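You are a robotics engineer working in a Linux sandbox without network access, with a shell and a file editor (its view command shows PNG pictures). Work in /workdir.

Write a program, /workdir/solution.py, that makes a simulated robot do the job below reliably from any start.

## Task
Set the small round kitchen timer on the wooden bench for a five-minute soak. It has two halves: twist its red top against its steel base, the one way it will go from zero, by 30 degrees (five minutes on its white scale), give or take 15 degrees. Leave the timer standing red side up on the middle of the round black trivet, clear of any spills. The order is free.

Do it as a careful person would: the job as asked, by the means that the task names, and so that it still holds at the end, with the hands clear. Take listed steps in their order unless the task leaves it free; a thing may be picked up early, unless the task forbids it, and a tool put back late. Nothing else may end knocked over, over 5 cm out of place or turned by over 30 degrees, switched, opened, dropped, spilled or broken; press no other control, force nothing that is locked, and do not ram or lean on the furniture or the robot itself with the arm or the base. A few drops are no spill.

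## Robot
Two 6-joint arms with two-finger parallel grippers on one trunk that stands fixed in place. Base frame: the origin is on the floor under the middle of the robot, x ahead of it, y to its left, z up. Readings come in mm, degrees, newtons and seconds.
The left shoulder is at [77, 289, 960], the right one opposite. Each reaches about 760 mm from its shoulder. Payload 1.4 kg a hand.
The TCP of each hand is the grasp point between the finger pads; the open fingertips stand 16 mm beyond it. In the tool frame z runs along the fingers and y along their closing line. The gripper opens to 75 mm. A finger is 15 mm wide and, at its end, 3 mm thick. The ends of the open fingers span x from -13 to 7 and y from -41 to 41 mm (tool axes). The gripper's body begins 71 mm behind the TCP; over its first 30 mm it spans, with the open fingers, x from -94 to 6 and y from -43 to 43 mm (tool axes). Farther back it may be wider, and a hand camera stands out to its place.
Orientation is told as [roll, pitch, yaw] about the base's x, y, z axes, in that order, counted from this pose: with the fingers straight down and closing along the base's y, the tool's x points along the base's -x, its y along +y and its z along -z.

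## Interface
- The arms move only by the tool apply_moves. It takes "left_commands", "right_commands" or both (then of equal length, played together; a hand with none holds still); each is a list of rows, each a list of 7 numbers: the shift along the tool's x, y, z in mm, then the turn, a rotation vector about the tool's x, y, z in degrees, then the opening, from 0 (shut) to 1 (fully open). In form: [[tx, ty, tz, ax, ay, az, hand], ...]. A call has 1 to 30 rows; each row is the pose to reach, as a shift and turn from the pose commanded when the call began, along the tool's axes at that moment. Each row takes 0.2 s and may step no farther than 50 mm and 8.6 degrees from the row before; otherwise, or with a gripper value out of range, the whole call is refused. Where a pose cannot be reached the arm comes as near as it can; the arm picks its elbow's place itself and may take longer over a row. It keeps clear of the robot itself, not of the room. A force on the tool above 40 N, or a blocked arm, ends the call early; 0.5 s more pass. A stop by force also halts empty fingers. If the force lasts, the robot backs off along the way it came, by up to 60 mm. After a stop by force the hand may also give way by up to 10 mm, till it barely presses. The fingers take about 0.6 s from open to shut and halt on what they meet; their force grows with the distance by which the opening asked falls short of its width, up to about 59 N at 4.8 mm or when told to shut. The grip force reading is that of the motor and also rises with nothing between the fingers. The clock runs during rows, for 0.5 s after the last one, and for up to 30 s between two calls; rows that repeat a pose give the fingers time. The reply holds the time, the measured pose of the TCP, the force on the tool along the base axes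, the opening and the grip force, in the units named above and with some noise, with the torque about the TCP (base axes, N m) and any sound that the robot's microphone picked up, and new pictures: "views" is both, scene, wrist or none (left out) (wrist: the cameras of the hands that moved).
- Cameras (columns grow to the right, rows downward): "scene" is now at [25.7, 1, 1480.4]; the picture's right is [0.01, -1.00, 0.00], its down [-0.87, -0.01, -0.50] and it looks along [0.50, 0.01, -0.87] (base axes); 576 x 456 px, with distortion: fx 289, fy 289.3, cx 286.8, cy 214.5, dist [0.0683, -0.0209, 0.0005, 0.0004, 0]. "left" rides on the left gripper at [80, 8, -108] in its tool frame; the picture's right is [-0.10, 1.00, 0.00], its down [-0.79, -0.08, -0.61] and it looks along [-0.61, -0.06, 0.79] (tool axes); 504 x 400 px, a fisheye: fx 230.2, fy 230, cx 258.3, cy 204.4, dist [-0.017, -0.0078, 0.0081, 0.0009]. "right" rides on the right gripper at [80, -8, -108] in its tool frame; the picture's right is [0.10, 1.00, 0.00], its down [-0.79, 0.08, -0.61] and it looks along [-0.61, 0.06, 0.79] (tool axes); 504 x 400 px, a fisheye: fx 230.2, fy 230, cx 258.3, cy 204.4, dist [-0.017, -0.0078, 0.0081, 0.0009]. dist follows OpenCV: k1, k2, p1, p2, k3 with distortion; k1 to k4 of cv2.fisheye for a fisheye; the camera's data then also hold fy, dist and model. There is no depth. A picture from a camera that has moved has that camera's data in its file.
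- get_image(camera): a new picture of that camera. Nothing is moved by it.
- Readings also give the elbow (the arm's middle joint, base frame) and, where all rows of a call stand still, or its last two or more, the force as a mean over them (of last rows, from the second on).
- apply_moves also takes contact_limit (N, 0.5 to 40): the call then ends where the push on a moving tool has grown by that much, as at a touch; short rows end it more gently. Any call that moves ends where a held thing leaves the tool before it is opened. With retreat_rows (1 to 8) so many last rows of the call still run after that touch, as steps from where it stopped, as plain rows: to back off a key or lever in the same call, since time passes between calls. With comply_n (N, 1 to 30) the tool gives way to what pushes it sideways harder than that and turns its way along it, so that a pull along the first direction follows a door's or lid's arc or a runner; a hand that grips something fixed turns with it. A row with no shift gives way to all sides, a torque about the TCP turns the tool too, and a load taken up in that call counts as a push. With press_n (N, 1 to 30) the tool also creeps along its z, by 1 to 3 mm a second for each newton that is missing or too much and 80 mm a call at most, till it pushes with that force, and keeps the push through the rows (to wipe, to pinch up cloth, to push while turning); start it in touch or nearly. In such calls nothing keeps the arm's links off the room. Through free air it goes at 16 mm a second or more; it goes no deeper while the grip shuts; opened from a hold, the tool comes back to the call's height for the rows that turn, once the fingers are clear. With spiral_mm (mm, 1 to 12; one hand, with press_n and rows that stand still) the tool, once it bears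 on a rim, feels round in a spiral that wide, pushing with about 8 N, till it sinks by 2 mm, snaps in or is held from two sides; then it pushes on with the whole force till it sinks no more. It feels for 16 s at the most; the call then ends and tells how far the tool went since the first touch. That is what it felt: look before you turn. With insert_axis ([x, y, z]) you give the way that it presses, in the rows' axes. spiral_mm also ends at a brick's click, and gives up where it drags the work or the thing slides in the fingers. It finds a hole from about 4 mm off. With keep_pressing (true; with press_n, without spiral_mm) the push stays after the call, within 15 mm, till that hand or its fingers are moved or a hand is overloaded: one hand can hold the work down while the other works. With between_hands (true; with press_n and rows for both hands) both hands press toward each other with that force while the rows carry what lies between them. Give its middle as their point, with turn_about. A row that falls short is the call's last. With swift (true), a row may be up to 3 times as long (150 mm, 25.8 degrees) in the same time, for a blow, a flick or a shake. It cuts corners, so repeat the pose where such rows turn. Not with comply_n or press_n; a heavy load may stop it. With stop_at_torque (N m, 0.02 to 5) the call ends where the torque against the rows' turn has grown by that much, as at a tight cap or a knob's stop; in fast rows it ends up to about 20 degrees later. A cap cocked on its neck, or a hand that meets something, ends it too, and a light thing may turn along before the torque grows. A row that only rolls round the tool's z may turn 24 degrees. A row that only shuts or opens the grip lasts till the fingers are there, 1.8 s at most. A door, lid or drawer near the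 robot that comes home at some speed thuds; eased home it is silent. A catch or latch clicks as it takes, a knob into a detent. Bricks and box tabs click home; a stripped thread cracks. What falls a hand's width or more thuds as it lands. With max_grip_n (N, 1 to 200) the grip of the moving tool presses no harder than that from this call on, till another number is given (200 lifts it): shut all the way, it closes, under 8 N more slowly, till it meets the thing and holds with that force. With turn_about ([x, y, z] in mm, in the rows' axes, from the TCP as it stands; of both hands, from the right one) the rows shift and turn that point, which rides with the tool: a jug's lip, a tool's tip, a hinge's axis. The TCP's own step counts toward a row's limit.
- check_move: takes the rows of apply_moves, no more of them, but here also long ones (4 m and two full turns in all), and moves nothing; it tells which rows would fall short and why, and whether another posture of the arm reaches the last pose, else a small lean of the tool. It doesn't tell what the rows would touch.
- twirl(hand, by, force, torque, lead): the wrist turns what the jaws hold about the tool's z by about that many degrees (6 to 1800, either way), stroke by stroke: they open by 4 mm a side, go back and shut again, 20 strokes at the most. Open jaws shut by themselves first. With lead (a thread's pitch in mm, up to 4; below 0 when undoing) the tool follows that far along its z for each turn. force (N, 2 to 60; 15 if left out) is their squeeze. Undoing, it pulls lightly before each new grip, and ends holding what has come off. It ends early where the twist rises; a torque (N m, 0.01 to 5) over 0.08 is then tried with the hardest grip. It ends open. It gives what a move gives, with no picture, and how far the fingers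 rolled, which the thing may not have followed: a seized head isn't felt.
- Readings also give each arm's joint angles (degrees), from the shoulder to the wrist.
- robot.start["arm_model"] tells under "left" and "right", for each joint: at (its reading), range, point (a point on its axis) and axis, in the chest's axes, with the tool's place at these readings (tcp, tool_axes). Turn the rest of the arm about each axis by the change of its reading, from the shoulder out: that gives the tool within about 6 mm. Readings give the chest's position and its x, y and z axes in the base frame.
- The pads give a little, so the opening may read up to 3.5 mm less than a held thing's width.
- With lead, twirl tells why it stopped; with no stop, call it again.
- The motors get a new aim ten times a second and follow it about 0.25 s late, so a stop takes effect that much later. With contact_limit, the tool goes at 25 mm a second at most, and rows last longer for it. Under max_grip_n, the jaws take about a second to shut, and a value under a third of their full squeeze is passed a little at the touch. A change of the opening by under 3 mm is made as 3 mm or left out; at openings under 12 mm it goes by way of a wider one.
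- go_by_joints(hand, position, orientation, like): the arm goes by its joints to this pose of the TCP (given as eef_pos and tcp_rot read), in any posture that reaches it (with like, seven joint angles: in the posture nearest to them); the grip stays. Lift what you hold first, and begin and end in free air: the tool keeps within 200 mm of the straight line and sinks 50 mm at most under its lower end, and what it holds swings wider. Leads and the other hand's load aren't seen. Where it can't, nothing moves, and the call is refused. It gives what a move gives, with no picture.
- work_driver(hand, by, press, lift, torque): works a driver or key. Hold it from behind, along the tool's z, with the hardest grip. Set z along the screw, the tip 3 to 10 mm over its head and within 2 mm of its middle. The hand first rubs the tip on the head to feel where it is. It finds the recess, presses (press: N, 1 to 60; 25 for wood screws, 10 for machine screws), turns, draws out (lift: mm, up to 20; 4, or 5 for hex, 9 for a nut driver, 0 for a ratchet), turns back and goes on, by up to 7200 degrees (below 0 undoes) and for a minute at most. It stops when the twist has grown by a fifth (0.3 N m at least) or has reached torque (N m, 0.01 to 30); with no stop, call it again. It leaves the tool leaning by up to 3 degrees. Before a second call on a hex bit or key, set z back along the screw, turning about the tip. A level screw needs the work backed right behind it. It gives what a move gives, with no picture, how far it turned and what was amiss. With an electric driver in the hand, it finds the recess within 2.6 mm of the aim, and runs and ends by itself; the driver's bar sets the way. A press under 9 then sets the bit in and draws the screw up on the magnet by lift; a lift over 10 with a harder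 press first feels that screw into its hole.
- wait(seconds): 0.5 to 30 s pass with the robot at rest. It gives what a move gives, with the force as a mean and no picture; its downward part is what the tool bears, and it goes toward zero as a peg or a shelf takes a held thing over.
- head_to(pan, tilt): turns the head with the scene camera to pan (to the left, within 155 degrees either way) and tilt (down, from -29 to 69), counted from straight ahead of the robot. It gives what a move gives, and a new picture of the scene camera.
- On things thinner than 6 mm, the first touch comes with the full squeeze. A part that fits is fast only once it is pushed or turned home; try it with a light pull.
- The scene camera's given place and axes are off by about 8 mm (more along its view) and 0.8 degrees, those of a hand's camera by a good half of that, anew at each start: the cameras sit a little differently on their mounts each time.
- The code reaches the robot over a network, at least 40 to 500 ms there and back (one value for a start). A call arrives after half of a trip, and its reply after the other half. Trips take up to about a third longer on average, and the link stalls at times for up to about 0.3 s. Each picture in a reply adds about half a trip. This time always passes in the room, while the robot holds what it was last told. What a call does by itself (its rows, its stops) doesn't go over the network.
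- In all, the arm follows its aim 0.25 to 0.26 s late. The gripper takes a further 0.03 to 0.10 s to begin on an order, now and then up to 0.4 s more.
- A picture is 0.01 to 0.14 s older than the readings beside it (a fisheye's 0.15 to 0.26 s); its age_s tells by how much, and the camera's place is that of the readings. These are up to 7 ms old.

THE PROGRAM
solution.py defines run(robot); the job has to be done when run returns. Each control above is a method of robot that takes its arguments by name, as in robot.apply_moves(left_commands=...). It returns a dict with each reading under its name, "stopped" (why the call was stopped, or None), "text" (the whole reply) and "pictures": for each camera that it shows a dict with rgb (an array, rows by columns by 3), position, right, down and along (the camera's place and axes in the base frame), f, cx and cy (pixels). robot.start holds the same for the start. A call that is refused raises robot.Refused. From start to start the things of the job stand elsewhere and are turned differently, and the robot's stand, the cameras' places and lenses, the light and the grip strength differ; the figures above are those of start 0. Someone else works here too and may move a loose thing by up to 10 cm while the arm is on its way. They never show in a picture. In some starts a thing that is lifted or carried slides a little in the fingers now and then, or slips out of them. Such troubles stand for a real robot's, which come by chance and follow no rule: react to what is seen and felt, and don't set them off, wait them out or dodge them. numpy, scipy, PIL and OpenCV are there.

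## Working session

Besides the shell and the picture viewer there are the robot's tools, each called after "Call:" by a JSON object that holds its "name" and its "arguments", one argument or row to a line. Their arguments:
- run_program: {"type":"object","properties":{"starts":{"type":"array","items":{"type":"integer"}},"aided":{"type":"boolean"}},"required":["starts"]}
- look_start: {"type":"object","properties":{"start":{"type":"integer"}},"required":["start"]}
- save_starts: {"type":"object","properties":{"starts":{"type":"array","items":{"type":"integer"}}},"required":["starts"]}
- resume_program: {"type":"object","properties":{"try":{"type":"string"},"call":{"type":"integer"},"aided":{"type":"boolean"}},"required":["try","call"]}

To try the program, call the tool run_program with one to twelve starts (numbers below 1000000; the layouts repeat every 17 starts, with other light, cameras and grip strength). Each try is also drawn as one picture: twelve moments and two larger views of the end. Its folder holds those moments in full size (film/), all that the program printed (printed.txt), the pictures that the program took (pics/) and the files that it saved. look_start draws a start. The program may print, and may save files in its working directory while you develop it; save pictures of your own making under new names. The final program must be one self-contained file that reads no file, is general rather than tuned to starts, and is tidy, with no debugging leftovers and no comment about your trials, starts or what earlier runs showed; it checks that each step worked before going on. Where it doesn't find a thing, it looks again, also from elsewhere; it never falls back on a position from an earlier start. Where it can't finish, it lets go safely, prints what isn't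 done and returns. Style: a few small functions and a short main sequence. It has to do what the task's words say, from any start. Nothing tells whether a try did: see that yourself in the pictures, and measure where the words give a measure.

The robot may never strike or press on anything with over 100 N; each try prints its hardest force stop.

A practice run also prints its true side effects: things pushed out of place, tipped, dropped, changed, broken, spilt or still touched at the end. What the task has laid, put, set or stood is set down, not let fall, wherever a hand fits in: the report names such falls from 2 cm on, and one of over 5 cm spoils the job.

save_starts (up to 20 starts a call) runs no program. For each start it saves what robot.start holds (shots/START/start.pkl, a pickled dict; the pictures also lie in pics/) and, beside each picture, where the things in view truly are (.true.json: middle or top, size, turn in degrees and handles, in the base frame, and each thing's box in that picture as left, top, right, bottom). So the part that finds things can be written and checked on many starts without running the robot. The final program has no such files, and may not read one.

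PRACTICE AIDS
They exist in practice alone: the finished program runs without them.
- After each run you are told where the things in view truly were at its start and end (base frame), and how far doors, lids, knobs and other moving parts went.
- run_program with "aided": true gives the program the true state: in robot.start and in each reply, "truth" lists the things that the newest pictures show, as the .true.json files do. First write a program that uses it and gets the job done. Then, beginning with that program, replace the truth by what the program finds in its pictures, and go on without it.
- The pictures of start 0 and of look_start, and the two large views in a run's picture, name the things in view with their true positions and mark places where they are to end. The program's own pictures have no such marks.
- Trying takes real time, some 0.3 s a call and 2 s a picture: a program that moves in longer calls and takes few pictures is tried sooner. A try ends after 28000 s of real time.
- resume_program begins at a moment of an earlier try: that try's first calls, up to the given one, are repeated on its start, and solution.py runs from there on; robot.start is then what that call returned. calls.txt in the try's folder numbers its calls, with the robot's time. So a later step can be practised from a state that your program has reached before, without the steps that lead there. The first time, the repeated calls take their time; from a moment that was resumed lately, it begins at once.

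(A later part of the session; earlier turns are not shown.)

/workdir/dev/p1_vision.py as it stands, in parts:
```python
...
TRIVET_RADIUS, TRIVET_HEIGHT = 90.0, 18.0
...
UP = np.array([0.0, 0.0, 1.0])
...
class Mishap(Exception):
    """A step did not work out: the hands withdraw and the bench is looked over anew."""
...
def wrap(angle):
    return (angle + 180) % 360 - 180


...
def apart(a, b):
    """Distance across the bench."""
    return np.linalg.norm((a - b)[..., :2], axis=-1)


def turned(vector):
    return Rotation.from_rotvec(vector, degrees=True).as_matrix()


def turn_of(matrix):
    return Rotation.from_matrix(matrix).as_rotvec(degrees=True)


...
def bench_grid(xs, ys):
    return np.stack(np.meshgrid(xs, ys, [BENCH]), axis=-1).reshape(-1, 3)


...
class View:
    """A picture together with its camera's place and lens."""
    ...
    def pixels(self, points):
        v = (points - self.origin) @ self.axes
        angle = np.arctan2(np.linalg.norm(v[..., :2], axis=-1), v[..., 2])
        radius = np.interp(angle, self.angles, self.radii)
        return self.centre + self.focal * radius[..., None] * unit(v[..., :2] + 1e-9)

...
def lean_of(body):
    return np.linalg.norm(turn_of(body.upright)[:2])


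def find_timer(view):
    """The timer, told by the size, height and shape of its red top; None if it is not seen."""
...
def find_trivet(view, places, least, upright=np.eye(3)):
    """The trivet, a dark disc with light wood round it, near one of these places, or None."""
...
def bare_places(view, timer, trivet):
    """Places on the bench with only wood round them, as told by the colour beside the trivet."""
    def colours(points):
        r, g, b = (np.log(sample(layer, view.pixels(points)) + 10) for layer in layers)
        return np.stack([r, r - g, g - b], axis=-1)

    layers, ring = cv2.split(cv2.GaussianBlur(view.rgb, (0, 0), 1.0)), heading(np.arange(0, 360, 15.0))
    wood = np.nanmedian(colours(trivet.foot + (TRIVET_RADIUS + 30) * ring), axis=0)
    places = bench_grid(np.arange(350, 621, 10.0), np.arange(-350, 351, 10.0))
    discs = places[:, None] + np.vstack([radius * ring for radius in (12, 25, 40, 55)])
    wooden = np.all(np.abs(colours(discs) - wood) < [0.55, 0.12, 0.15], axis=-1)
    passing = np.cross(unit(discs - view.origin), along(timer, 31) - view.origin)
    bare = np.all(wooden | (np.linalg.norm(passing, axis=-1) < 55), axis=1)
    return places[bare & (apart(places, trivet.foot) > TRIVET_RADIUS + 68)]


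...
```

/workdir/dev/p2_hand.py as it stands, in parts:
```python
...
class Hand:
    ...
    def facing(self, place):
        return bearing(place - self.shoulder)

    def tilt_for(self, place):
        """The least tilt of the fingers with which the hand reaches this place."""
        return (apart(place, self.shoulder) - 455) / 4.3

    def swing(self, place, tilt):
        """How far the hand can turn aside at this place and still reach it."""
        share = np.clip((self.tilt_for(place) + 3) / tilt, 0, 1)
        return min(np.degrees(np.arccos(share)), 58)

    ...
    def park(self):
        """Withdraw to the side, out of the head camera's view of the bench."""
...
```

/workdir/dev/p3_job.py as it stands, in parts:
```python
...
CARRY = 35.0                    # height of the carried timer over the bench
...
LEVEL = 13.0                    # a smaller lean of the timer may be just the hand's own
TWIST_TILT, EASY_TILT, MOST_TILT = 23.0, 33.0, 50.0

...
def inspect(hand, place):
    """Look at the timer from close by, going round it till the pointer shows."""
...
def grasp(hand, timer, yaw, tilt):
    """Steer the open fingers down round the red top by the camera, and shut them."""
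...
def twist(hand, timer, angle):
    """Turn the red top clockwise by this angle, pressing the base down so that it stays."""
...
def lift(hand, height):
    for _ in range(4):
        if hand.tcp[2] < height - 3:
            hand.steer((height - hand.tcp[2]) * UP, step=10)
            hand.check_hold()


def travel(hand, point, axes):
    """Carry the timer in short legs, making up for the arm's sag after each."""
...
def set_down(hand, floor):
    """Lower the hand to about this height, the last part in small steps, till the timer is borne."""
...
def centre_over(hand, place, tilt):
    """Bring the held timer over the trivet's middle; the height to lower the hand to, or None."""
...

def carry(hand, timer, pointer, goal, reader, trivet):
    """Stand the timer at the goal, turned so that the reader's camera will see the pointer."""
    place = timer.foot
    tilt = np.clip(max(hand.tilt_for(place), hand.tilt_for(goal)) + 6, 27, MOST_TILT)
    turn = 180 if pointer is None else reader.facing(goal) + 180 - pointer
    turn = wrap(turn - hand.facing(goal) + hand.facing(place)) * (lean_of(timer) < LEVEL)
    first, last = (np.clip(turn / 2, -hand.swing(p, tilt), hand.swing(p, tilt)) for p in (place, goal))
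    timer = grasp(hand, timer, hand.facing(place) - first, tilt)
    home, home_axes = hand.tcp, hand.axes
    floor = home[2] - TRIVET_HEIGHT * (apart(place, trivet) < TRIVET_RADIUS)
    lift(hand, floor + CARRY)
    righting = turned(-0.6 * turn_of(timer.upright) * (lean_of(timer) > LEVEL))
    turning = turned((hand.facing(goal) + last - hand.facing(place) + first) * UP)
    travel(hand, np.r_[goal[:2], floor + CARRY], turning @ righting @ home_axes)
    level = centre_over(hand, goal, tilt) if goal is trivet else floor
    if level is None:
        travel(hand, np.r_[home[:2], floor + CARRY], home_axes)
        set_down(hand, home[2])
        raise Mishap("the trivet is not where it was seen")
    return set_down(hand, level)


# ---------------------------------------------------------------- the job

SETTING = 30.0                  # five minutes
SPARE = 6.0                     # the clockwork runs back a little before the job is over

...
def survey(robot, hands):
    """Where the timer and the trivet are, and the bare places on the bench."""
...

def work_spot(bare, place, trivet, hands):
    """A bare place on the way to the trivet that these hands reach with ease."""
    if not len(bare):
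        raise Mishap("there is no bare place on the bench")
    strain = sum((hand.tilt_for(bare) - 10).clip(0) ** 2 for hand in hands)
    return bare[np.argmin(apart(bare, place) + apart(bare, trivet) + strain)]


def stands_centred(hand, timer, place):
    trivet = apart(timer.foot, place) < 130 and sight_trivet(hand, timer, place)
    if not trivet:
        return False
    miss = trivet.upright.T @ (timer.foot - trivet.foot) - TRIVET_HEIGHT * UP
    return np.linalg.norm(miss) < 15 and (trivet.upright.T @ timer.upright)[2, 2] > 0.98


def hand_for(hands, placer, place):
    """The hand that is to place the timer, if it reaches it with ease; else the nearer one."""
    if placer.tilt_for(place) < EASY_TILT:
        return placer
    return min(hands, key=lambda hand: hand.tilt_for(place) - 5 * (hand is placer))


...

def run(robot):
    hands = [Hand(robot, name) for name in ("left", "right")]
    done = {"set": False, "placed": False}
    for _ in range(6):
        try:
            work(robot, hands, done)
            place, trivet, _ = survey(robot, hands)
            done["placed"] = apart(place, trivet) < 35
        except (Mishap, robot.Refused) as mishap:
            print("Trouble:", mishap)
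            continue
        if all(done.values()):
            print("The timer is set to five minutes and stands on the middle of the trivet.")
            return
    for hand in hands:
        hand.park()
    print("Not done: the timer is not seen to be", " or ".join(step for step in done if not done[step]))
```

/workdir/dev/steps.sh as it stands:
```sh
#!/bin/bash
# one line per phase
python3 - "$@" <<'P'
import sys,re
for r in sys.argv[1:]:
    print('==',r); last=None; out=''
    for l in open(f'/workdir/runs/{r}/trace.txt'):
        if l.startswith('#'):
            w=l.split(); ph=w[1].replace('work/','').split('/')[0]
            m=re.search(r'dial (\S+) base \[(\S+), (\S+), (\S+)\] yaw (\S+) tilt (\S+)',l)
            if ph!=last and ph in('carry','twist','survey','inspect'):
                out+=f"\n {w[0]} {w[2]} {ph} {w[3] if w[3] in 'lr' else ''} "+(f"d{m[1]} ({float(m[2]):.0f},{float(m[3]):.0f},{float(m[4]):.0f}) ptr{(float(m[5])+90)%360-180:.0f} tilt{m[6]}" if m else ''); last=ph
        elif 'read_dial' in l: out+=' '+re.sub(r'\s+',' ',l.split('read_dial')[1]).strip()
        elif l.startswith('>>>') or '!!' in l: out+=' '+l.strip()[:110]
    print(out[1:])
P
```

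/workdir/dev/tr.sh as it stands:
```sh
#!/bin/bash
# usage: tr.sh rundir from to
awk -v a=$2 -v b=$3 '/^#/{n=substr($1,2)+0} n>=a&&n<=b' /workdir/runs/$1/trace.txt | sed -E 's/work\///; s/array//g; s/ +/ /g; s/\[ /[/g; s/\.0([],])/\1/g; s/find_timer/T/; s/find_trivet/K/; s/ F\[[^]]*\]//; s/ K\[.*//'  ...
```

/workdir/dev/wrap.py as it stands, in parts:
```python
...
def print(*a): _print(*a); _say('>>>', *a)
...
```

```bash
cd /workdir; dev/steps.sh 011_start20 | head -30; dev/steps.sh 011_start24 | head -24; dev/steps.sh 011_start26 011_start28 011_start18
```

```text
== 011_start20
 #1 t2.2 survey l d0.0 (610,210,757) ptr-25 tilt0
 #4 t10.0 inspect l d0.0 (610,210,757) ptr-25 tilt0 None None None
 #8 t20.2 carry l d0.0 (610,210,757) ptr-25 tilt0
 #27 t48.5 inspect l d1.0 (528,99,757) ptr-121 tilt0 None [-114.4 3.5]
 #29 t54.5 twist l d1.0 (528,99,757) ptr-121 tilt0
 #41 t75.2 inspect l d31.6 (528,99,757) ptr-122 tilt0 None [-115.8 33.1]
 #43 t80.2 carry l d31.1 (528,99,757) ptr-122 tilt0 >>> Trouble: the trivet is not where it was seen
 #66 t113.9 survey l d27.2 (534,93,757) ptr-125 tilt0
 #71 t124.3 inspect l d26.2 (534,93,757) ptr-125 tilt0 None [-118.7 27.4] None [-119. 26.5]
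 #76 t136.4 carry l d25.0 (534,93,757) ptr-125 tilt0 >>> Trouble: the trivet is not where it was seen
 #99 t172.3 survey l d20.7 (542,84,757) ptr-128 tilt0
 #101 t177.5 inspect l d20.2 (542,84,757) ptr-128 tilt0 None [-121.3 22.4] None [-122.3 20.9]
 #106 t190.0 twist l d18.9 (542,84,757) ptr-128 tilt0
 #118 t209.6 inspect l d31.8 (542,84,757) ptr-129 tilt0 None [-122.8 33.6]
 #120 t213.9 carry l d31.3 (542,84,757) ptr-129 tilt0 >>> Trouble: the trivet is not where it was seen
 #146 t251.5 survey l d27.0 (547,80,757) ptr-132 tilt0
 #151 t262.4 inspect l d25.9 (547,80,757) ptr-132 tilt0 None [-126. 27.2] None [-125.9 26.7]
 #156 t273.5 carry l d24.8 (547,80,757) ptr-132 tilt0 >>> Trouble: the trivet is not where it was seen
 #179 t306.8 survey l d20.9 (550,75,757) ptr-135 tilt0
 #184 t317.7 inspect l d19.8 (550,75,757) ptr-135 tilt0 None [-128.8 21.2] None [-127.9 21.8]
 #189 t329.4 twist l d18.7 (550,75,757) ptr-135 tilt0
 #200 t348.0 inspect l d30.2 (550,75,757) ptr-136 tilt0 None [-129.8 31.7]
 #202 t352.0 carry l d29.8 (550,75,757) ptr-136 tilt0 >>> Trouble: the trivet is not where it was seen
 #225 t385.9 survey l d26.3 (555,68,757) ptr-139 tilt0
 #230 t396.8 inspect l d25.2 (555,68,757) ptr-139 tilt0 None [-132.2 27.6] None [-133. 26.6]
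 #235 t407.0 carry l d24.2 (555,68,757) ptr-139 tilt0 >>> Trouble: the trivet is not where it was seen >>> Not done: the timer is not seen to be placed
== 011_start24
 #1 t2.5 survey l d0.0 (630,198,757) ptr-152 tilt0
 #4 t11.7 inspect l d0.0 (630,198,757) ptr-152 tilt0 [206.6 1.1]
 #6 t15.3 carry l d0.0 (630,198,757) ptr-152 tilt0
 #25 t44.1 inspect l d0.0 (528,93,757) ptr-137 tilt0 None [-137.7 1.4]
 #27 t50.6 carry l d0.0 (528,93,757) ptr-137 tilt0
 #45 t75.7 inspect l d0.0 (527,91,757) ptr-139 tilt0 None [-139.5 1.2]
 #47 t82.2 carry l d0.0 (527,91,757) ptr-139 tilt0
 #64 t105.4 inspect l d0.0 (525,91,757) ptr-139 tilt0 None [-140.2 0.3]
 #66 t112.0 carry l d0.0 (525,91,757) ptr-139 tilt0
 #84 t136.5 inspect l d0.3 (527,90,757) ptr-139 tilt0 None [-139.5 1.1]
 #86 t143.1 carry l d0.3 (527,90,757) ptr-139 tilt0
 #103 t166.7 inspect l d0.3 (526,90,757) ptr-138 tilt0 None [-138.6 1.9]
 #105 t173.2 carry l d0.3 (526,90,757) ptr-138 tilt0
 #122 t197.5 inspect l d0.0 (526,90,757) ptr-140 tilt0 None [-140.8 0.5]
 #124 t204.1 carry l d0.0 (526,90,757) ptr-140 tilt0
 #141 t227.3 inspect l d0.2 (527,89,757) ptr-139 tilt0 None [-140. 0.9]
 #143 t233.8 carry l d0.2 (527,89,757) ptr-139 tilt0
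 #160 t257.1 inspect l d0.3 (523,91,757) ptr-139 tilt0 None [-139.8 0.9]
 #162 t263.8 carry l d0.3 (523,91,757) ptr-139 tilt0
 #184 t294.6 inspect l d0.4 (524,89,757) ptr-139 tilt0 None [-139.4 1.4]
 #186 t301.1 carry l d0.4 (524,89,757) ptr-139 tilt0
 #205 t327.5 inspect l d0.0 (524,89,757) ptr-140 tilt0 None [-140.7 0.8]
 #207 t334.0 carry l d0.0 (524,89,757) ptr-140 tilt0
== 011_start26
 #1 t1.9 survey l d0.0 (402,188,757) ptr43 tilt0
 #4 t10.9 inspect l d0.0 (402,188,757) ptr43 tilt0 None None [41.4 -0.6]
 #8 t25.7 twist l d0.0 (402,188,757) ptr43 tilt0
 #19 t46.9 inspect l d34.7 (403,187,757) ptr42 tilt0 None None None
 #22 t61.3 carry l d33.3 (403,187,757) ptr42 tilt0
 #42 t94.5 inspect l d20.3 (472,-39,775) ptr-88 tilt0 None None None
 #45 t104.2 carry l d19.4 (472,-39,775) ptr-88 tilt0
 #68 t141.7 inspect l d15.6 (471,-29,775) ptr-9 tilt0 None None None
 #71 t154.9 carry l d14.3 (471,-29,775) ptr-9 tilt0
 #92 t189.5 inspect l d9.9 (476,-31,775) ptr-98 tilt0 None None None
 #95 t202.1 carry l d8.6 (476,-31,775) ptr-98 tilt0
 #116 t236.1 inspect l d4.5 (476,-31,775) ptr177 tilt0 [177.2 5.4]
 #117 t238.2 twist l d4.3 (476,-31,775) ptr177 tilt0
 #128 t260.5 inspect l d30.9 (477,-32,775) ptr175 tilt0 [175.2 32.7]
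 #129 t264.9 survey l d30.5 (477,-32,775) ptr175 tilt0 >>> The timer is set to five minutes and stands on the middle of the trivet.
== 011_start28
 #1 t2.9 survey l d0.0 (623,30,757) ptr-118 tilt0
 #4 t11.7 inspect l d0.0 (623,30,757) ptr-118 tilt0 None None None
 #8 t21.3 carry l d0.0 (623,30,757) ptr-118 tilt0 !! stopped in row 4 (left hand): the held thing left the tool; the commanded pose is now the measured one >>> Trouble: the timer is not between the fingers
 #18 t36.3 survey l d0.0 (553,17,757) ptr-157 tilt0
 #23 t48.9 inspect l d0.0 (553,17,757) ptr-157 tilt0 [203.4 1.1]
 #25 t52.1 carry l d0.0 (553,17,757) ptr-157 tilt0 >>> Trouble: the timer has been moved
 #28 t56.3 survey l d0.0 (494,50,757) ptr-157 tilt0
 #33 t68.7 inspect r d0.0 (494,50,757) ptr-157 tilt0 [-155.7 0.6]
 #35 t71.9 carry r d0.0 (494,50,757) ptr-157 tilt0 !! stopped in row 2 (right hand): the held thing left the tool; the commanded pose is now the measured one >>> Trouble: the timer is not between the fingers
 #51 t95.5 survey r d3.6 (500,-150,775) ptr-159 tilt0
 #56 t106.5 inspect r d2.5 (500,-150,775) ptr-159 tilt0 [-158.1 2.6]
 #58 t110.1 twist r d2.2 (500,-150,775) ptr-159 tilt0
 #69 t129.1 inspect r d32.9 (499,-150,775) ptr-160 tilt0 [-158.5 33.2]
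 #70 t132.3 survey r d32.6 (499,-150,775) ptr-160 tilt0 >>> The timer is set to five minutes and stands on the middle of the trivet.
== 011_start18
 #1 t2.0 survey l d0.0 (603,133,757) ptr107 tilt0
 #4 t9.8 inspect l d0.0 (603,133,757) ptr107 tilt0 [104.5 -0.9]
 #6 t13.3 carry l d0.0 (603,133,757) ptr107 tilt0
 #25 t44.6 inspect r d0.0 (494,79,757) ptr-180 tilt0 [-181.7 -0.7]
 #27 t48.0 carry r d0.0 (494,79,757) ptr-180 tilt0
 #49 t76.5 inspect r d0.0 (474,-218,757) ptr-168 tilt0 [-168.4 -0. ]
 #50 t78.4 twist r d0.0 (474,-218,757) ptr-168 tilt0
 #61 t96.7 inspect r d34.1 (475,-218,757) ptr-169 tilt0 [-169.9 34. ]
 #62 t98.0 carry r d34.0 (475,-218,757) ptr-169 tilt0
 #81 t121.9 inspect r d31.5 (552,-77,775) ptr-156 tilt0 [-156.4 32. ]
 #82 t122.9 survey r d31.4 (552,-77,775) ptr-156 tilt0 >>> The timer is set to five minutes and stands on the middle of the trivet.
```

```bash
cd /workdir; cat > dev/t9.py <<'E'
import sys,pickle; sys.path.insert(0,'dev')
exec(open('dev/p1_vision.py').read()+open('dev/p2_hand.py').read()+open('dev/p3_job.py').read())
np.set_printoptions(precision=1,suppress=True,linewidth=200)
ims=[]
for r in sys.argv[1:]:
    log=pickle.load(open('runs/'+r+'/log.pkl','rb'))
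    rep=[l[2] for l in log if 'scene' in l[2].get('pictures',{}) and 'survey' in l[0]][0]
    v=View(rep['pictures']['scene']); t=find_timer(v)
    k=find_trivet(v,bench_grid(np.arange(330, 760, 10.0), np.arange(-450, 451, 10.0)),55)
    b=bare_places(v,t,k); print(r,t.foot,k.foot,len(b))
    S=2; im=cv2.resize(rep['pictures']['scene']['rgb'][100:330,100:460,::-1].copy(),None,fx=S,fy=S,interpolation=cv2.INTER_CUBIC)
    for p in (v.pixels(b)-[100,100])*S: cv2.circle(im,tuple(map(int,p)),1,(0,255,0),-1)
    ims.append(im)
while len(ims)%2: ims.append(ims[0]*0)
cv2.imwrite('dev/v.png',np.vstack([np.hstack(ims[k:k+2]) for k in range(0,len(ims),2)]))
E
python3 dev/t9.py 011_start24 011_start20 011_start18 011_start28; dev/tr.sh 011_start20 43 66
```

```text
011_start24 [661.8 205.4 740. ] [568.8 -62.9 740.1] 507
011_start20 [590.9 237.7 740. ] [507.1 -61.5 739.9] 925
011_start18 [609.9 142.7 740. ] [554.4 -77.7 740.1] 600
011_start28 [630.   43.8 740. ] [ 502.  -136.6  740. ] 778

#43 carry/grasp/hover t80.2 l p[530.4 92. 836.1] r[-2.9 -33.4 22.1] lag[-0.9 2.3 -7.5] w74.8 dial 31.1 base [528, 99, 757] yaw -32.0 tilt 0 | T (([532.7, 87.5, 745.5]), ([-2.5, -3.4]))
#44 carry/grasp t81.6 l p[527.9 91.7 835.8] r[-3.9 -33.8 22.3] lag[-0.4 2.6 -6. ] w74.8 dial 30.9 base [528, 99, 757] yaw -32.0 tilt 0 | T (([532.9, 87.1, 745.6]), ([-2.6, -3.4]))
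#45 carry/grasp t83.4 l p[532.3 88. 826.1] r[-5.5 -34.9 23.1] lag[2.9 0.5 8.6] w74.8 dial 30.8 base [528, 99, 757] yaw -32.0 tilt 0 | T (([531.8, 86.8, 744.6]), ([-2.7, -3.4]))
#46 carry/grasp t85.0 l p[527.4 90.6 808.8] r[-5.3 -34.8 23. ] lag[2.5 1.2 7. ] w74.8 dial 30.6 base [528, 99, 757] yaw -32.0 tilt 0 | T (([531.3, 87.8, 745.3]), ([-2.9, -3.8]))
#47 carry/grasp t86.3 l p[527.9 90. 799.1] r[-5.3 -34.7 22.9] lag[2.6 0.7 7. ] w74.8 dial 30.5 base [528, 99, 757] yaw -32.0 tilt 0 | T (([530.7, 88.3, 745.6]), ([-2.9, -3.8]))
#48 carry/grasp/set_opening t88.0 l p[528.4 90.4 798.6] r[-5.4 -34.9 22.9] lag[3.1 1.1 6.5] w60.6 dial 30.6 base [529, 98, 757] yaw -32.0 tilt 0
#49 carry/lift t89.5 l p[516.7 95.8 807.5] r[-2.1 -32.3 20.9] lag[-8.6 6.5 -19.6] w60.6 dial 29.9 base [514, 104, 765] yaw -33.0 tilt 4
#50 carry/lift t90.7 l p[517.7 95.1 834.3] r[-2.3 -32.4 21.1] lag[-7.6 5.8 -18.9] w60.6 dial 29.7 base [515, 103, 792] yaw -33.0 tilt 4
#51 carry/travel t92.4 l p[514. 44.6 840.5] r[-5.3 -32.2 -4.7] lag[-7.7 7.5 -12.5] w60.6 dial 29.6 base [514, 52, 798] yaw -61.0 tilt 3
#52 carry/travel t94.0 l p[514. -10.9 840.4] r[-6. -34.3 -32. ] lag[-4.3 5.8 -5.9] w60.6 dial 29.4 base [517, -4, 797] yaw -89.0 tilt 2
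#53 carry/travel t96.1 l p[508.7 -61.1 833.9] r[-5.5 -35.1 -60.4] lag[-2.7 6.2 -5.6] w60.6 dial 29.2 base [513, -56, 790] yaw -117.0 tilt 2 | T (([505.4, -62.4, 781.5]), ([-4.1, 2.9])) | K (([530.7, -95.2, 746.1]), ([-1.7, 1.2]))
#54 carry/travel t97.9 l p[509.3 -13.3 820.9] r[-5.4 -33.7 -34.1] lag[-8.7 3.5 -18.5] w60.6 dial 29.0 base [510, -9, 777] yaw -91.0 tilt 3
#55 carry/travel t99.6 l p[522.6 36.9 834.4] r[-4.3 -35.4 -5.8] lag[-7.9 0.5 -17.8] w60.6 dial 28.8 base [524, 43, 791] yaw -63.0 tilt 0
#56 carry/travel t101.6 l p[526.5 91.7 833.8] r[-4.3 -35.1 22.6] lag[-9.8 1.8 -17.6] w60.6 dial 28.6 base [525, 97, 791] yaw -34.0 tilt 1
#57 carry/set_down t103.2 l p[531.4 89. 833.5] r[-5.9 -36.1 23.5] lag[-4.9 -0.9 -2.9] w60.6 dial 28.5 base [532, 94, 791] yaw -35.0 tilt 1
#58 carry/set_down t104.6 l p[531.3 89.4 820.2] r[-6. -36.2 23.6] lag[-5. -0.5 -1.2] w60.6 dial 28.3 base [531, 94, 778] yaw -35.0 tilt 1
#59 carry/set_down t106.1 l p[531.8 89.2 804.8] r[-6. -36.2 23.7] lag[-4.5 -0.7 -1.6] w60.6 dial 28.2 base [532, 94, 763] yaw -35.0 tilt 1
#60 carry/set_down t107.3 l p[531.8 89.4 799.8] r[-6.1 -36.2 23.7] lag[-4.5 -0.5 -1.6] w60.6 dial 28.1 base [532, 94, 758] yaw -35.0 tilt 1
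#61 carry/set_down t108.4 l p[531.9 89.4 799.5] r[-6.1 -36.2 23.7] lag[-4.4 -0.5 3.1] w60.6 dial 28.0 base [532, 94, 758] yaw -35.0 tilt 1
#62 carry/set_down t109.4 l p[533.8 88.1 799.7] r[-6.7 -36.6 24.1] lag[-2.5 -1.8 8.3] w60.6 dial 27.8 base [534, 93, 758] yaw -35.0 tilt 2
#63 carry/set_down/let_go t110.3 l p[533.6 87.3 800.3] r[-6.8 -36.6 24. ] lag[-0.2 -0.8 0.6] w60.6 dial 27.7 base [534, 93, 758] yaw -35.0 tilt 2
#64 carry/set_down/let_go/set_opening t111.3 l p[533.7 87.8 800.2] r[-6.8 -36.6 24. ] lag[-0.1 -0.3 0.5] w74.5 dial 27.5 base [534, 93, 757] yaw -35.0 tilt 0
#65 carry/set_down/let_go t113.0 l p[530.5 89.1 849.2] r[-5.7 -35.9 23.3] lag[-3.2 1.3 -11. ] w74.5 dial 27.3 base [534, 93, 757] yaw -35.0 tilt 0 |>>> Trouble: the trivet is not where it was seen
#66 survey/park/let_go t113.9 l p[530.7 89.5 848.2] r[-5.6 -35.9 23.3] lag[0.2 0.4 -1. ] w74.5 dial 27.2 base [534, 93, 757] yaw -35.0 tilt 0
```

View /workdir/dev/v.png

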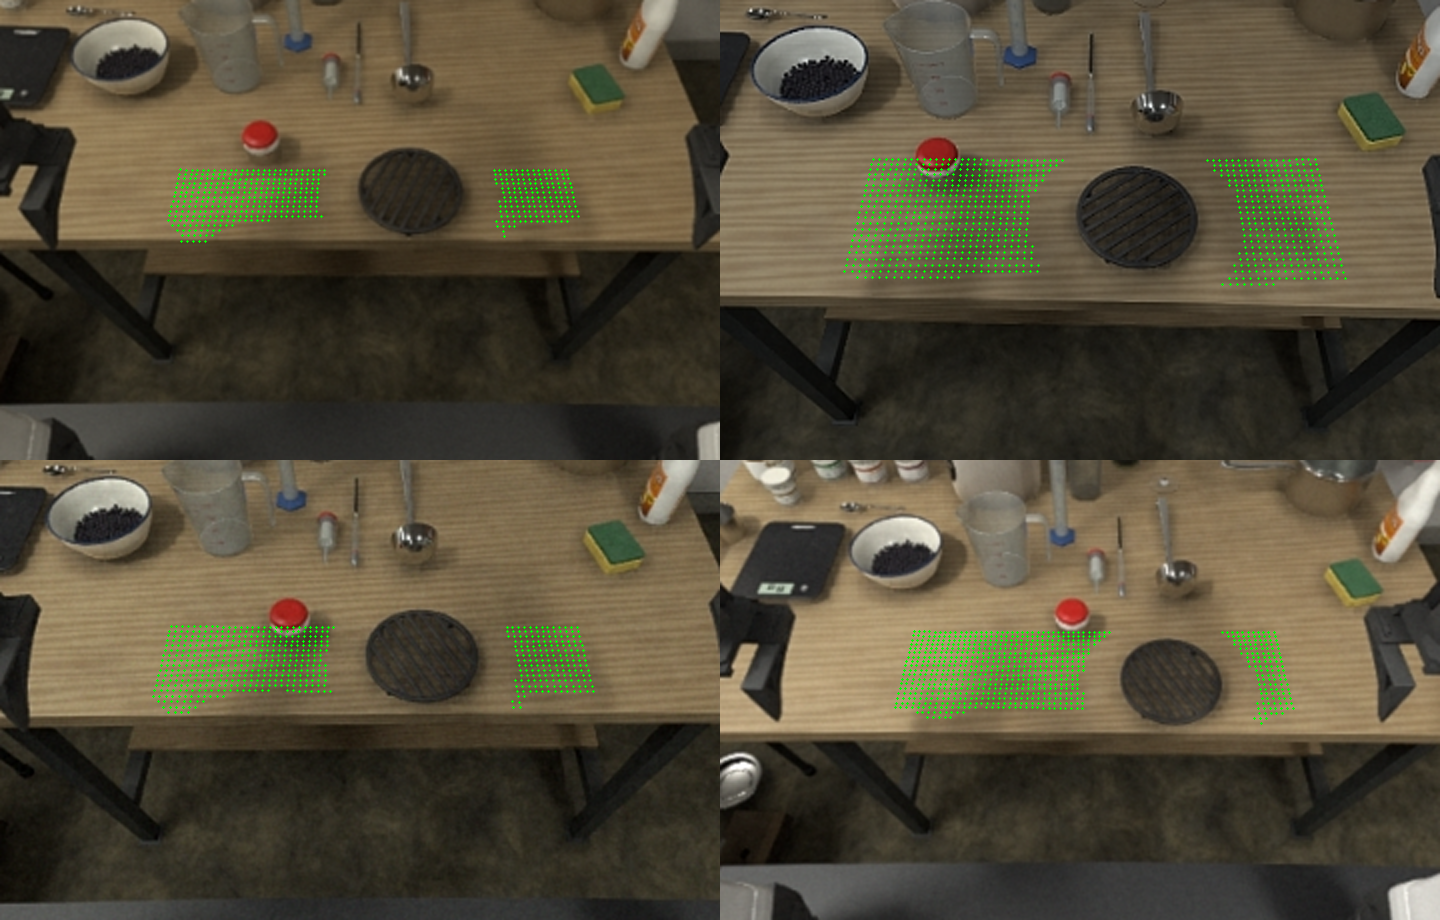

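```bash
cd /workdir; dev/tr.sh 011_start26 22 42 200; python3 - <<'E'
import json,glob,numpy as np
for s in range(17):
    f=glob.glob(f'/workdir/shots/{s}/**/*scene*.true.json',recursive=True)[0]
    d=json.load(open(f)); d=d if isinstance(d,list) else d.get('things',d)
    t=[o for o in d if o['name']=='kitchen timer']; k=[o for o in d if o['name']=='trivet']
    if not t or not k: print(s,'?',[o['name'] for o in d]); continue
    t=np.array(t[0]['centre'][:2]); k=np.array((k[0].get('top') or k[0]['centre'])[:2])
    T=lambda p,y:(np.linalg.norm(p-[60,y])-455)/4.3
    print(s,t,k,'timer L%.0f R%.0f  trivet L%.0f R%.0f'%(T(t,300),T(t,-300),T(k,300),T(k,-300)))
E
```

```text
#22 carry/grasp/hover t61.3 l p[399.4 189.5 839.7] r[-0.9 -27. 39.7] lag[-0.7 0.8 0.7] w74.5 dial 33.3 base [403, 187, 757] yaw 132.0 tilt 0 | T (([398.7, 188.4, 739.1]), ([0.7, 0.7]))
#23 carry/grasp t62.9 l p[398.5 186.7 828. ] r[1.2 -26.8 39.1] lag[-1.9 0.2 0.6] w74.5 dial 33.1 base [403, 187, 757] yaw 132.0 tilt 0 | T (([398.4, 187.9, 739.7]), ([0.6, 0.9]))
#24 carry/grasp t64.8 l p[402.5 185.4 809.2] r[0.8 -26.9 39.3] lag[1.1 -1.6 4.2] w74.5 dial 32.9 base [403, 187, 757] yaw 132.0 tilt 0 | T (([398.8, 188. , 739.8]), ([0.5, 1. ]))
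#25 carry/grasp t66.7 l p[401. 186.8 793.2] r[0.8 -27. 39.4] lag[2.3 -2.3 3.6] w74.5 dial 32.7 base [403, 187, 757] yaw 132.0 tilt 0 | T (([399.9, 189. , 740. ]), ([0.7, 0.7]))
#26 carry/grasp/set_opening t68.6 l p[400.8 187.2 793.1] r[0.9 -27. 39.4] lag[2.1 -1.9 3.5] w60.5 dial 32.6 base [403, 187, 757] yaw 132.0 tilt 0
#27 carry/lift t70.3 l p[392. 190.9 815.1] r[3. -26. 38.4] lag[-6.7 1.8 -9.5] w60.5 dial 32.4 base [392, 192, 778] yaw 132.0 tilt 2
#28 carry/lift t71.5 l p[391.3 190.9 827.5] r[3.2 -25.9 38.3] lag[-7.4 1.8 -10.1] w60.5 dial 32.3 base [392, 192, 791] yaw 132.0 tilt 2
#29 carry/travel t73.4 l p[411.3 137.6 834. ] r[1.7 -25.6 9.8] lag[-7.8 4.8 -3.8] w60.5 dial 32.1 base [413, 138, 798] yaw 103.0 tilt 2
#30 carry/travel t75.2 l p[432.2 80.2 827.6] r[1. -25.3 -19.7] lag[-7.6 6.8 -4. ] w60.5 dial 31.9 base [434, 80, 791] yaw 73.0 tilt 2
#31 carry/travel t77.1 l p[455.7 21. 828.2] r[0.5 -27. -49.2] lag[-4.4 5.9 -3.7] w60.5 dial 31.7 base [458, 19, 791] yaw 43.0 tilt 2
#32 carry/travel t79.3 l p[474.8 -34.1 828.6] r[1.1 -27. -78.8] lag[-2.4 6.3 -3.2] w60.5 dial 31.5 base [477, -36, 790] yaw 13.0 tilt 3 | T (([474.4, -35. , 775.8]), ([0.5, -0.5])) | K (([470.2, -27.4
#33 carry/centre_over/travel t81.1 l p[468.3 -27.2 817.4] r[0. -25.9 -78.4] lag[-5.9 5.6 -14.4] w60.5 dial 31.3 base [468, -30, 778] yaw 13.0 tilt 3 | T (([466.8, -28. , 764.4]), ([1.2, 0.7])) | K (([
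#34 carry/set_down t82.6 l p[469.3 -27.6 816.6] r[0.3 -26.2 -78.5] lag[-4.9 5.2 -10.2] w60.5 dial 31.2 base [470, -31, 777] yaw 13.0 tilt 3
#35 carry/set_down t83.9 l p[470.8 -28.9 816. ] r[0.8 -26.6 -78.7] lag[-3.4 3.9 -5.8] w60.5 dial 29.9 base [471, -32, 777] yaw 11.0 tilt 3
#36 carry/set_down t85.2 l p[471.5 -29.6 815.7] r[0.9 -26.9 -78.8] lag[-2.7 3.2 -1.1] w60.5 dial 28.3 base [472, -33, 777] yaw 10.0 tilt 3
#37 carry/set_down t86.4 l p[472.5 -31.1 815.5] r[1.1 -27.3 -79. ] lag[-1.7 1.7 3.7] w60.5 dial 25.5 base [473, -35, 777] yaw 7.0 tilt 3
#38 carry/set_down t87.7 l p[473.2 -33.1 815.3] r[1.2 -28.1 -79.2] lag[-1. -0.3 8.5] w60.5 dial 21.0 base [475, -38, 777] yaw 2.0 tilt 3
#39 carry/set_down/let_go t88.7 l p[473.1 -33.4 815.9] r[1.3 -28.1 -79.2] lag[-0.1 -0.3 0.6] w60.5 dial 20.9 base [475, -38, 777] yaw 2.0 tilt 3
#40 carry/set_down/let_go/set_opening t90.0 l p[473.1 -33.4 815.7] r[1.3 -28.1 -79.2] lag[-0.1 -0.3 0.4] w74.6 dial 20.8 base [472, -39, 775] yaw 2.0 tilt 0
#41 carry/set_down/let_go t91.9 l p[471.7 -31.3 864.5] r[0.4 -27.3 -78.8] lag[-1.4 2.1 -11.2] w74.6 dial 20.6 base [472, -39, 775] yaw 2.0 tilt 0
#42 inspect/hover t94.5 l p[472.2 -31. 853.3] r[-0.1 -29. -39. ] lag[-1. 2.1 -7. ] w74.6 dial 20.3 base [472, -39, 775] yaw 2.0 tilt 0 | T (([469.1, -37.6, 759.7]), ([-0.8, 1. ])) | read_dial None

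0 [380.  21.] [ 484. -146.] timer L-7 R-0  trivet L37 R-1
1 [603. 133.] [551. -78.] timer L26 R56  trivet L38 R20
2 [523.  65.] [ 485. -115.] timer L15 R31  trivet L32 R2
3 [610. 210.] [535. -89.] timer L24 R69  trivet L37 R15
4 [601. 188.] [434. -11.] timer L23 R64  trivet L7 R4
5 [558. 174.] [ 494. -147.] timer L14 R54  trivet L39 R1
6 [469. 175.] [527. -54.] timer L-6 R40  trivet L30 R17
7 [630. 198.] [543. -64.] timer L29 R70  trivet L35 R19
8 [572. 173.] [ 544. -174.] timer L17 R56  trivet L52 R10
9 [402. 188.] [474. -29.] timer L-22 R33  trivet L17 R9
10 [424. 128.] [443. -83.] timer L-12 R25  trivet L20 R-3
11 [623.  30.] [ 498. -148.] timer L39 R46  trivet L40 R2
12 [572.  48.] [ 484. -170.] timer L27 R38  trivet L41 R-3
13 [558. -19.] [ 553. -224.] timer L32 R27  trivet L62 R10
14 [589. 265.] [543. -51.] timer L17 R74  trivet L33 R21
15 [532. 205.] [544.  13.] timer L6 R55  trivet L25 R28
16 [486. 108.] [ 517. -138.] timer L3 R31  trivet L41 R7
```

```bash
cd /workdir; cp dev/p3_job.py dev/p3_old.py; python3 - <<'E'
s=open('dev/p3_job.py').read()
s=s.replace("TWIST_TILT, EASY_TILT, MOST_TILT = 23.0, 33.0, 50.0","EASY_TILT, MOST_TILT = 37.0, 50.0")
a=s.index("def carry("); b=s.index("# ---------------------------------------------------------------- the job")
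s=s[:a]+'''def carry(hand, timer, pointer, goal, reader, trivet):
    """Stand the timer at the goal, turned so that the reader's camera will see the pointer."""
    place = timer.foot
    tilt = np.clip(max(hand.tilt_for(place) + 7, hand.tilt_for(goal) + 13), 27, MOST_TILT)
    sweep = hand.facing(goal) - hand.facing(place)
    turn = 180 if pointer is None else wrap(reader.facing(goal) + 180 - pointer - sweep)
    half = turn / 2 * (lean_of(timer) < LEVEL)
    first, last = (np.clip(half, -hand.swing(p, tilt), hand.swing(p, tilt)) for p in (place, goal))
    timer = grasp(hand, timer, hand.facing(place) - first, tilt)
    home, home_axes = hand.tcp, hand.axes
    floor = home[2] - TRIVET_HEIGHT * (apart(place, trivet) < TRIVET_RADIUS)
    lift(hand, floor + CARRY)
    righting = turned(-0.6 * turn_of(timer.upright) * (lean_of(timer) > LEVEL))
    turning = turned((first + sweep + last) * UP)
    travel(hand, np.r_[goal[:2], floor + CARRY], turning @ righting @ home_axes)
    level = centre_over(hand, goal, tilt) if goal is trivet else floor
    if level is None:
        travel(hand, np.r_[home[:2], floor + CARRY], home_axes)
        set_down(hand, home[2])
        raise Mishap("the trivet is not where it was seen")
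    return set_down(hand, level)


'''+s[b:]
a=s.index("def hand_for(")
s=s[:a]+'''def nearest(hands, place):
    return min(hands, key=lambda hand: hand.tilt_for(place))


def work(robot, hands, done):
    """Look at the timer and do what is due, till it is seen to be on the trivet and set."""
    place, trivet, bare = survey(robot, hands)
    setter = nearest(hands, trivet)
    for _ in range(8):
        hand = setter if setter.tilt_for(place) < EASY_TILT + 5 else nearest(hands, place)
        for other in set(hands) - {hand}:
            other.park()
        timer, pointer, setting = inspect(hand, place)
        place = timer.foot
        done["placed"] = stands_centred(hand, timer, trivet)
        done["set"] = pointer is not None and abs(setting - SETTING) < 7
        if all(done.values()):
            return
        if done["placed"] and pointer is not None:
            twist(hand, timer, SETTING + SPARE - setting)
        elif hand.tilt_for(place) < MOST_TILT:
            direct = hand is setter or hand.tilt_for(trivet) < EASY_TILT
            goal = trivet if direct else hand_over_spot(bare, trivet, hands)
            place = carry(hand, timer, pointer, goal, setter, trivet)
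    raise Mishap("the steps do not lead to the end")


'''+s[s.index("def run(robot)"):]
a=s.index("def work_spot("); b=s.index("def stands_centred")
s=s[:a]+'''def hand_over_spot(bare, trivet, hands):
    """A bare place beside the trivet that both hands reach with ease."""
    if not len(bare):
        raise Mishap("there is no bare place on the bench")
    strain = np.max([hand.tilt_for(bare) for hand in hands], axis=0)
    return bare[np.argmin(apart(bare, trivet) + 10 * strain)]


'''+s[b:]
s=s.replace("SPARE = 6.0 ","SPARE = 4.0 ")
open('dev/p3_job.py','w').write(s)
s=open('dev/p1_vision.py').read()
s=s.replace("places = bench_grid(np.arange(350, 621, 10.0), np.arange(-350, 351, 10.0))","places = trivet.foot * [1, 0, 0] + bench_grid(np.arange(-30, 61, 10.0), np.arange(-350, 351, 10.0))")
s=s.replace("for radius in (12, 25, 40, 55)]","for radius in (12, 28, 44, 60, 75)]").replace("> TRIVET_RADIUS + 68)]","> TRIVET_RADIUS + 85)]")
open('dev/p1_vision.py','w').write(s)
E
cat > dev/left.py <<'E'


# ======== development: the left hand does everything
def nearest(hands, place): return hands[0]
E
cat > dev/build.sh <<'E'
#!/bin/bash
cd /workdir; cat dev/p1_vision.py dev/p2_hand.py dev/p3_job.py > solution.py
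if [ "$1" != final ]; then for f in "$@"; do cat dev/$f.py >> solution.py; done; cat dev/wrap.py >> solution.py; fi
python3 -m py_compile solution.py && wc -l solution.py
E
dev/build.sh left; python3 dev/t9.py 011_start24 011_start20 011_start25 011_start28 011_start22 011_start18
```

```text
684 solution.py
011_start24 [661.8 205.4 740. ] [568.8 -62.9 740.1] 366
011_start20 [590.9 237.7 740. ] [507.1 -61.5 739.9] 365
011_start25 [563.6 173.  740. ] [ 537.4 -166.3  739.9] 366
011_start28 [630.   43.8 740. ] [ 502.  -136.6  740. ] 366
011_start22 [559.5 177.6 740. ] [ 499.7 -147.9  740. ] 365
011_start18 [609.9 142.7 740. ] [554.4 -77.7 740.1] 364
```

View /workdir/dev/v.png

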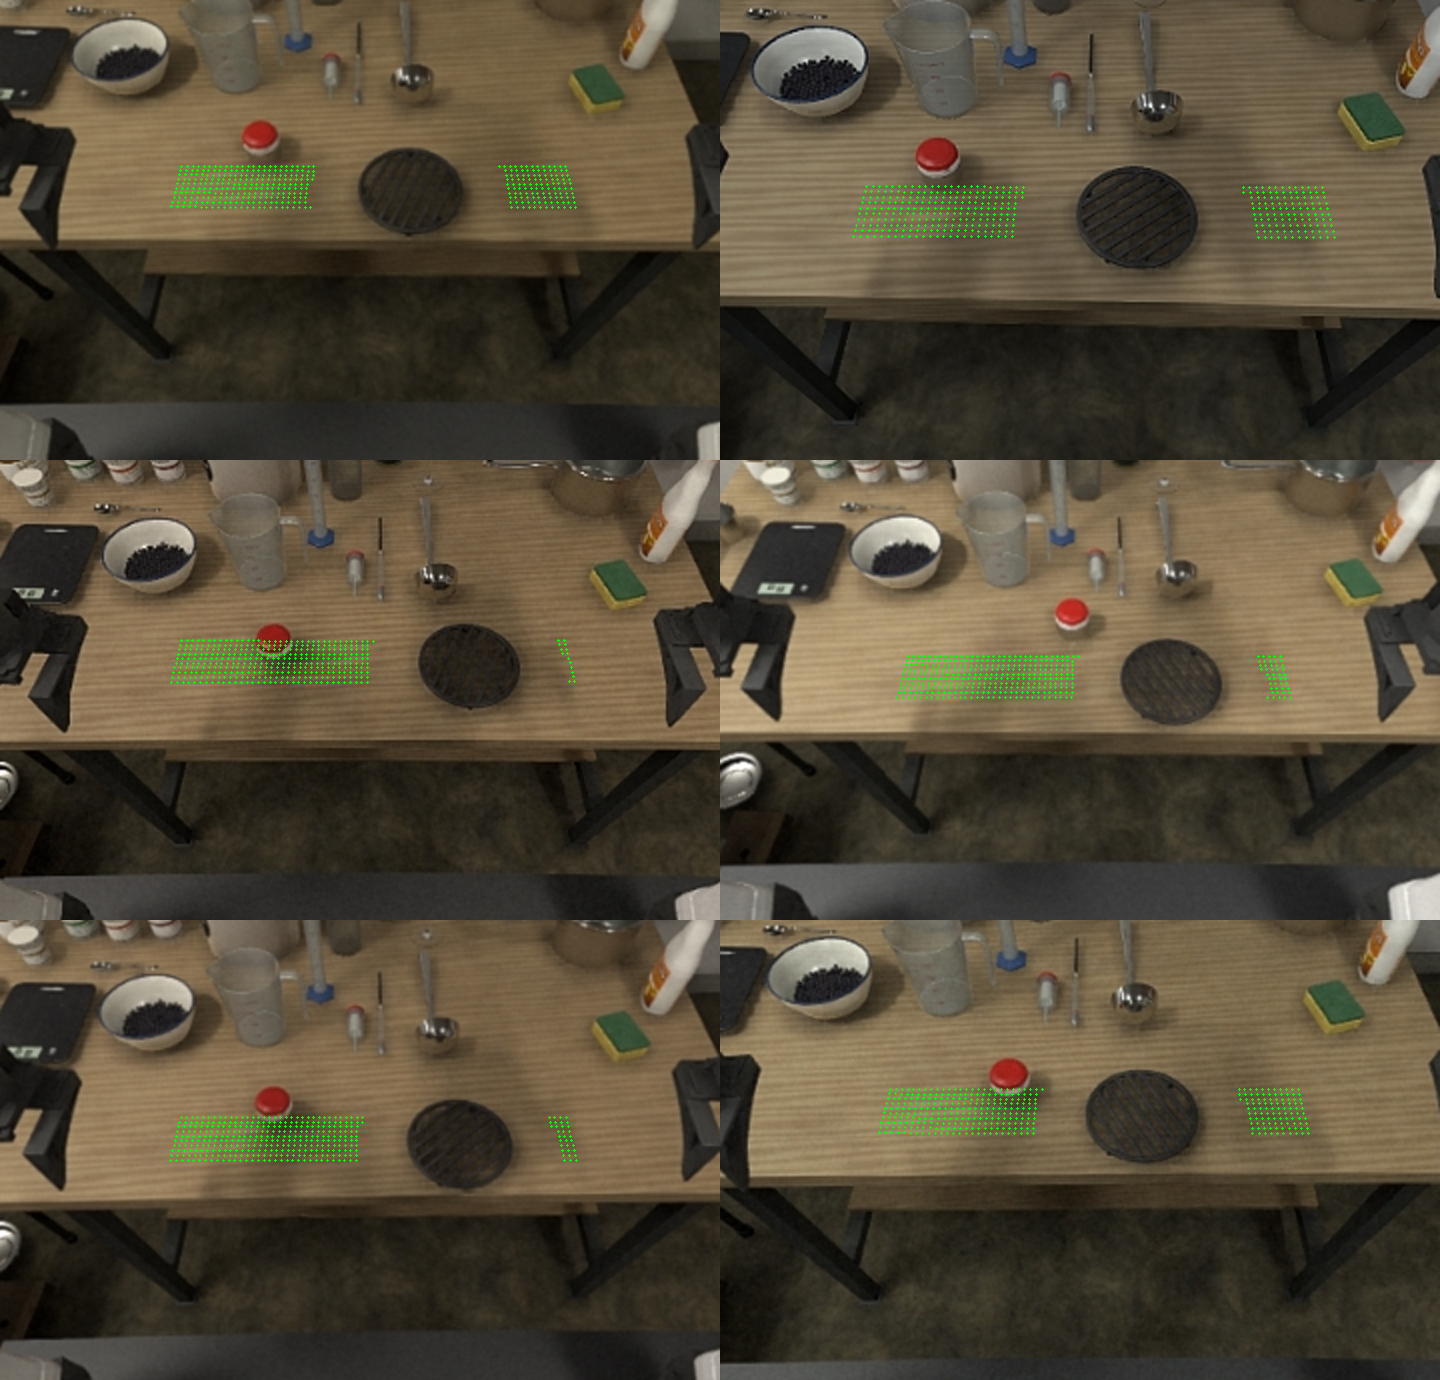

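Call:
{"name": "run_program", "arguments": {
  "starts": [15,6,14,20,2],
  "aided": true
}}

```text
start 15: the program ran to its end; ended at 71 s after 39 calls; force stops 0; side effects: none; picture: runs/012_start15/film.png
truly, at the start (base frame, mm): dial middle [532.0, 205.0, 788.0], turned to 0.0 degrees (shut 0.0, open 355.0); kitchen timer middle [532.0, 205.0, 757.0], turned -78.0 degrees; trivet top [544.0, 13.0, 758.0], turned -133.0 degrees; trivet middle [544.0, 13.0, 749.0], turned -133.0 degrees
truly, at the end (base frame, mm): dial middle [548.0, 8.0, 806.0], turned to 31.0 degrees (shut 0.0, open 355.0); kitchen timer middle [548.0, 8.0, 775.0], turned -121.0 degrees; trivet top [544.0, 13.0, 758.0], turned -133.0 degrees
truly, parts that move: dial turns from 0 (shut) to 355 (open) degrees: 0 at the start, 0 to 32.3 on the way, 31 at the end; kitchen scale tare button slides from 0 (shut) to 2 (open) mm: -0 at the start, -0 to -0 on the way, -0 at the end
The timer is set to five minutes and stands on the middle of the trivet.

start 6: the program ran to its end; ended at 688 s after 399 calls; force stops 0; side effects: none; picture: runs/012_start6/film.png
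truly, at the start (base frame, mm): dial middle [469.0, 175.0, 788.0], turned to 0.0 degrees (shut 0.0, open 355.0); kitchen timer middle [469.0, 175.0, 757.0], turned -49.0 degrees; trivet top [527.0, -54.0, 758.0], turned 178.0 degrees; trivet middle [527.0, -54.0, 749.0], turned 178.0 degrees
truly, at the end (base frame, mm): dial middle [533.0, -56.0, 806.0], turned to 29.3 degrees (shut 0.0, open 355.0); kitchen timer middle [533.0, -56.0, 775.0], turned -148.0 degrees; trivet top [527.0, -54.0, 758.0], turned 178.0 degrees
truly, parts that move: dial turns from 0 (shut) to 355 (open) degrees: 0 at the start, 0 to 30.9 on the way, 29.3 at the end
Trouble: the fingers do not get round the timer
Trouble: the timer is not between the fingers
Trouble: the steps do not lead to the end
Trouble: the timer is not between the fingers
The timer is set to five minutes and stands on the middle of the trivet.

start 14: the program ran to its end; ended at 536 s after 384 calls; force stops 0; side effects: none; picture: runs/012_start14/film.png
truly, at the start (base frame, mm): dial middle [589.0, 265.0, 788.0], turned to 0.0 degrees (shut 0.0, open 355.0); kitchen timer middle [589.0, 265.0, 757.0], turned 105.0 degrees; trivet top [543.0, -51.0, 758.0], turned 22.0 degrees; trivet middle [543.0, -51.0, 749.0], turned 22.0 degrees
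truly, at the end (base frame, mm): dial middle [530.0, -45.0, 806.0], turned to 22.8 degrees (shut 0.0, open 355.0); kitchen timer middle [530.0, -45.0, 775.0], turned -135.0 degrees; trivet top [543.0, -51.0, 758.0], turned 22.0 degrees
truly, parts that move: dial turns from 0 (shut) to 355 (open) degrees: 0 at the start, 0 to 24.2 on the way, 22.8 at the end; kitchen scale tare button slides from 0 (shut) to 2 (open) mm: -0 at the start, -0 to -0 on the way, -0 at the end
Trouble: the steps do not lead to the end
Trouble: the steps do not lead to the end
Trouble: the timer is not between the fingers
The timer is set to five minutes and stands on the middle of the trivet.

start 20: the program ran to its end; ended at 353 s after 213 calls; force stops 0; side effects: none; picture: runs/012_start20/film.png
truly, at the start (base frame, mm): dial middle [610.0, 210.0, 788.0], turned to 0.0 degrees (shut 0.0, open 355.0); kitchen timer middle [610.0, 210.0, 757.0], turned 65.0 degrees; trivet top [535.0, -89.0, 758.0], turned 126.0 degrees; trivet middle [535.0, -89.0, 749.0], turned 126.0 degrees; measuring jug middle [780.0, 210.0, 812.0], turned -90.0 degrees
truly, at the end (base frame, mm): dial middle [677.0, 226.0, 788.0], turned to 1.0 degrees (shut 0.0, open 355.0); kitchen timer middle [677.0, 226.0, 757.0], turned 69.0 degrees; trivet top [535.0, -89.0, 758.0], turned 126.0 degrees; trivet middle [535.0, -89.0, 749.0], turned 126.0 degrees
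truly, parts that move: dial turns from 0 (shut) to 355 (open) degrees: 0 at the start, 0 to 2.9 on the way, 1 at the end; kitchen scale tare button slides from 0 (shut) to 2 (open) mm: -0 at the start, -0 to -0 on the way, -0 at the end
Trouble: the trivet is not where it was seen
Trouble: the trivet is not where it was seen
Trouble: the trivet is not where it was seen
Trouble: the trivet is not where it was seen
Trouble: the trivet is not where it was seen
Trouble: the trivet is not where it was seen
Not done: the timer is not seen to be set or placed

start 2: the program ran to its end; ended at 400 s after 243 calls; force stops 0; side effects: none; picture: runs/012_start2/film.png
truly, at the start (base frame, mm): dial middle [523.0, 65.0, 788.0], turned to 0.0 degrees (shut 0.0, open 355.0); kitchen timer middle [523.0, 65.0, 757.0], turned -103.0 degrees; trivet top [485.0, -115.0, 758.0], turned -148.0 degrees; trivet middle [485.0, -115.0, 749.0], turned -148.0 degrees
truly, at the end (base frame, mm): dial middle [485.0, -118.0, 806.0], turned to 31.2 degrees (shut 0.0, open 355.0); kitchen timer middle [485.0, -118.0, 775.0], turned -145.0 degrees; trivet top [485.0, -115.0, 758.0], turned -148.0 degrees; trivet middle [485.0, -115.0, 749.0], turned -148.0 degrees
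truly, parts that move: dial turns from 0 (shut) to 355 (open) degrees: 0 at the start, 0 to 32.5 on the way, 31.2 at the end
Trouble: the timer is not between the fingers
Trouble: the timer is not between the fingers
Trouble: the steps do not lead to the end
Trouble: the timer is not between the fingers
The timer is set to five minutes and stands on the middle of the trivet.
```

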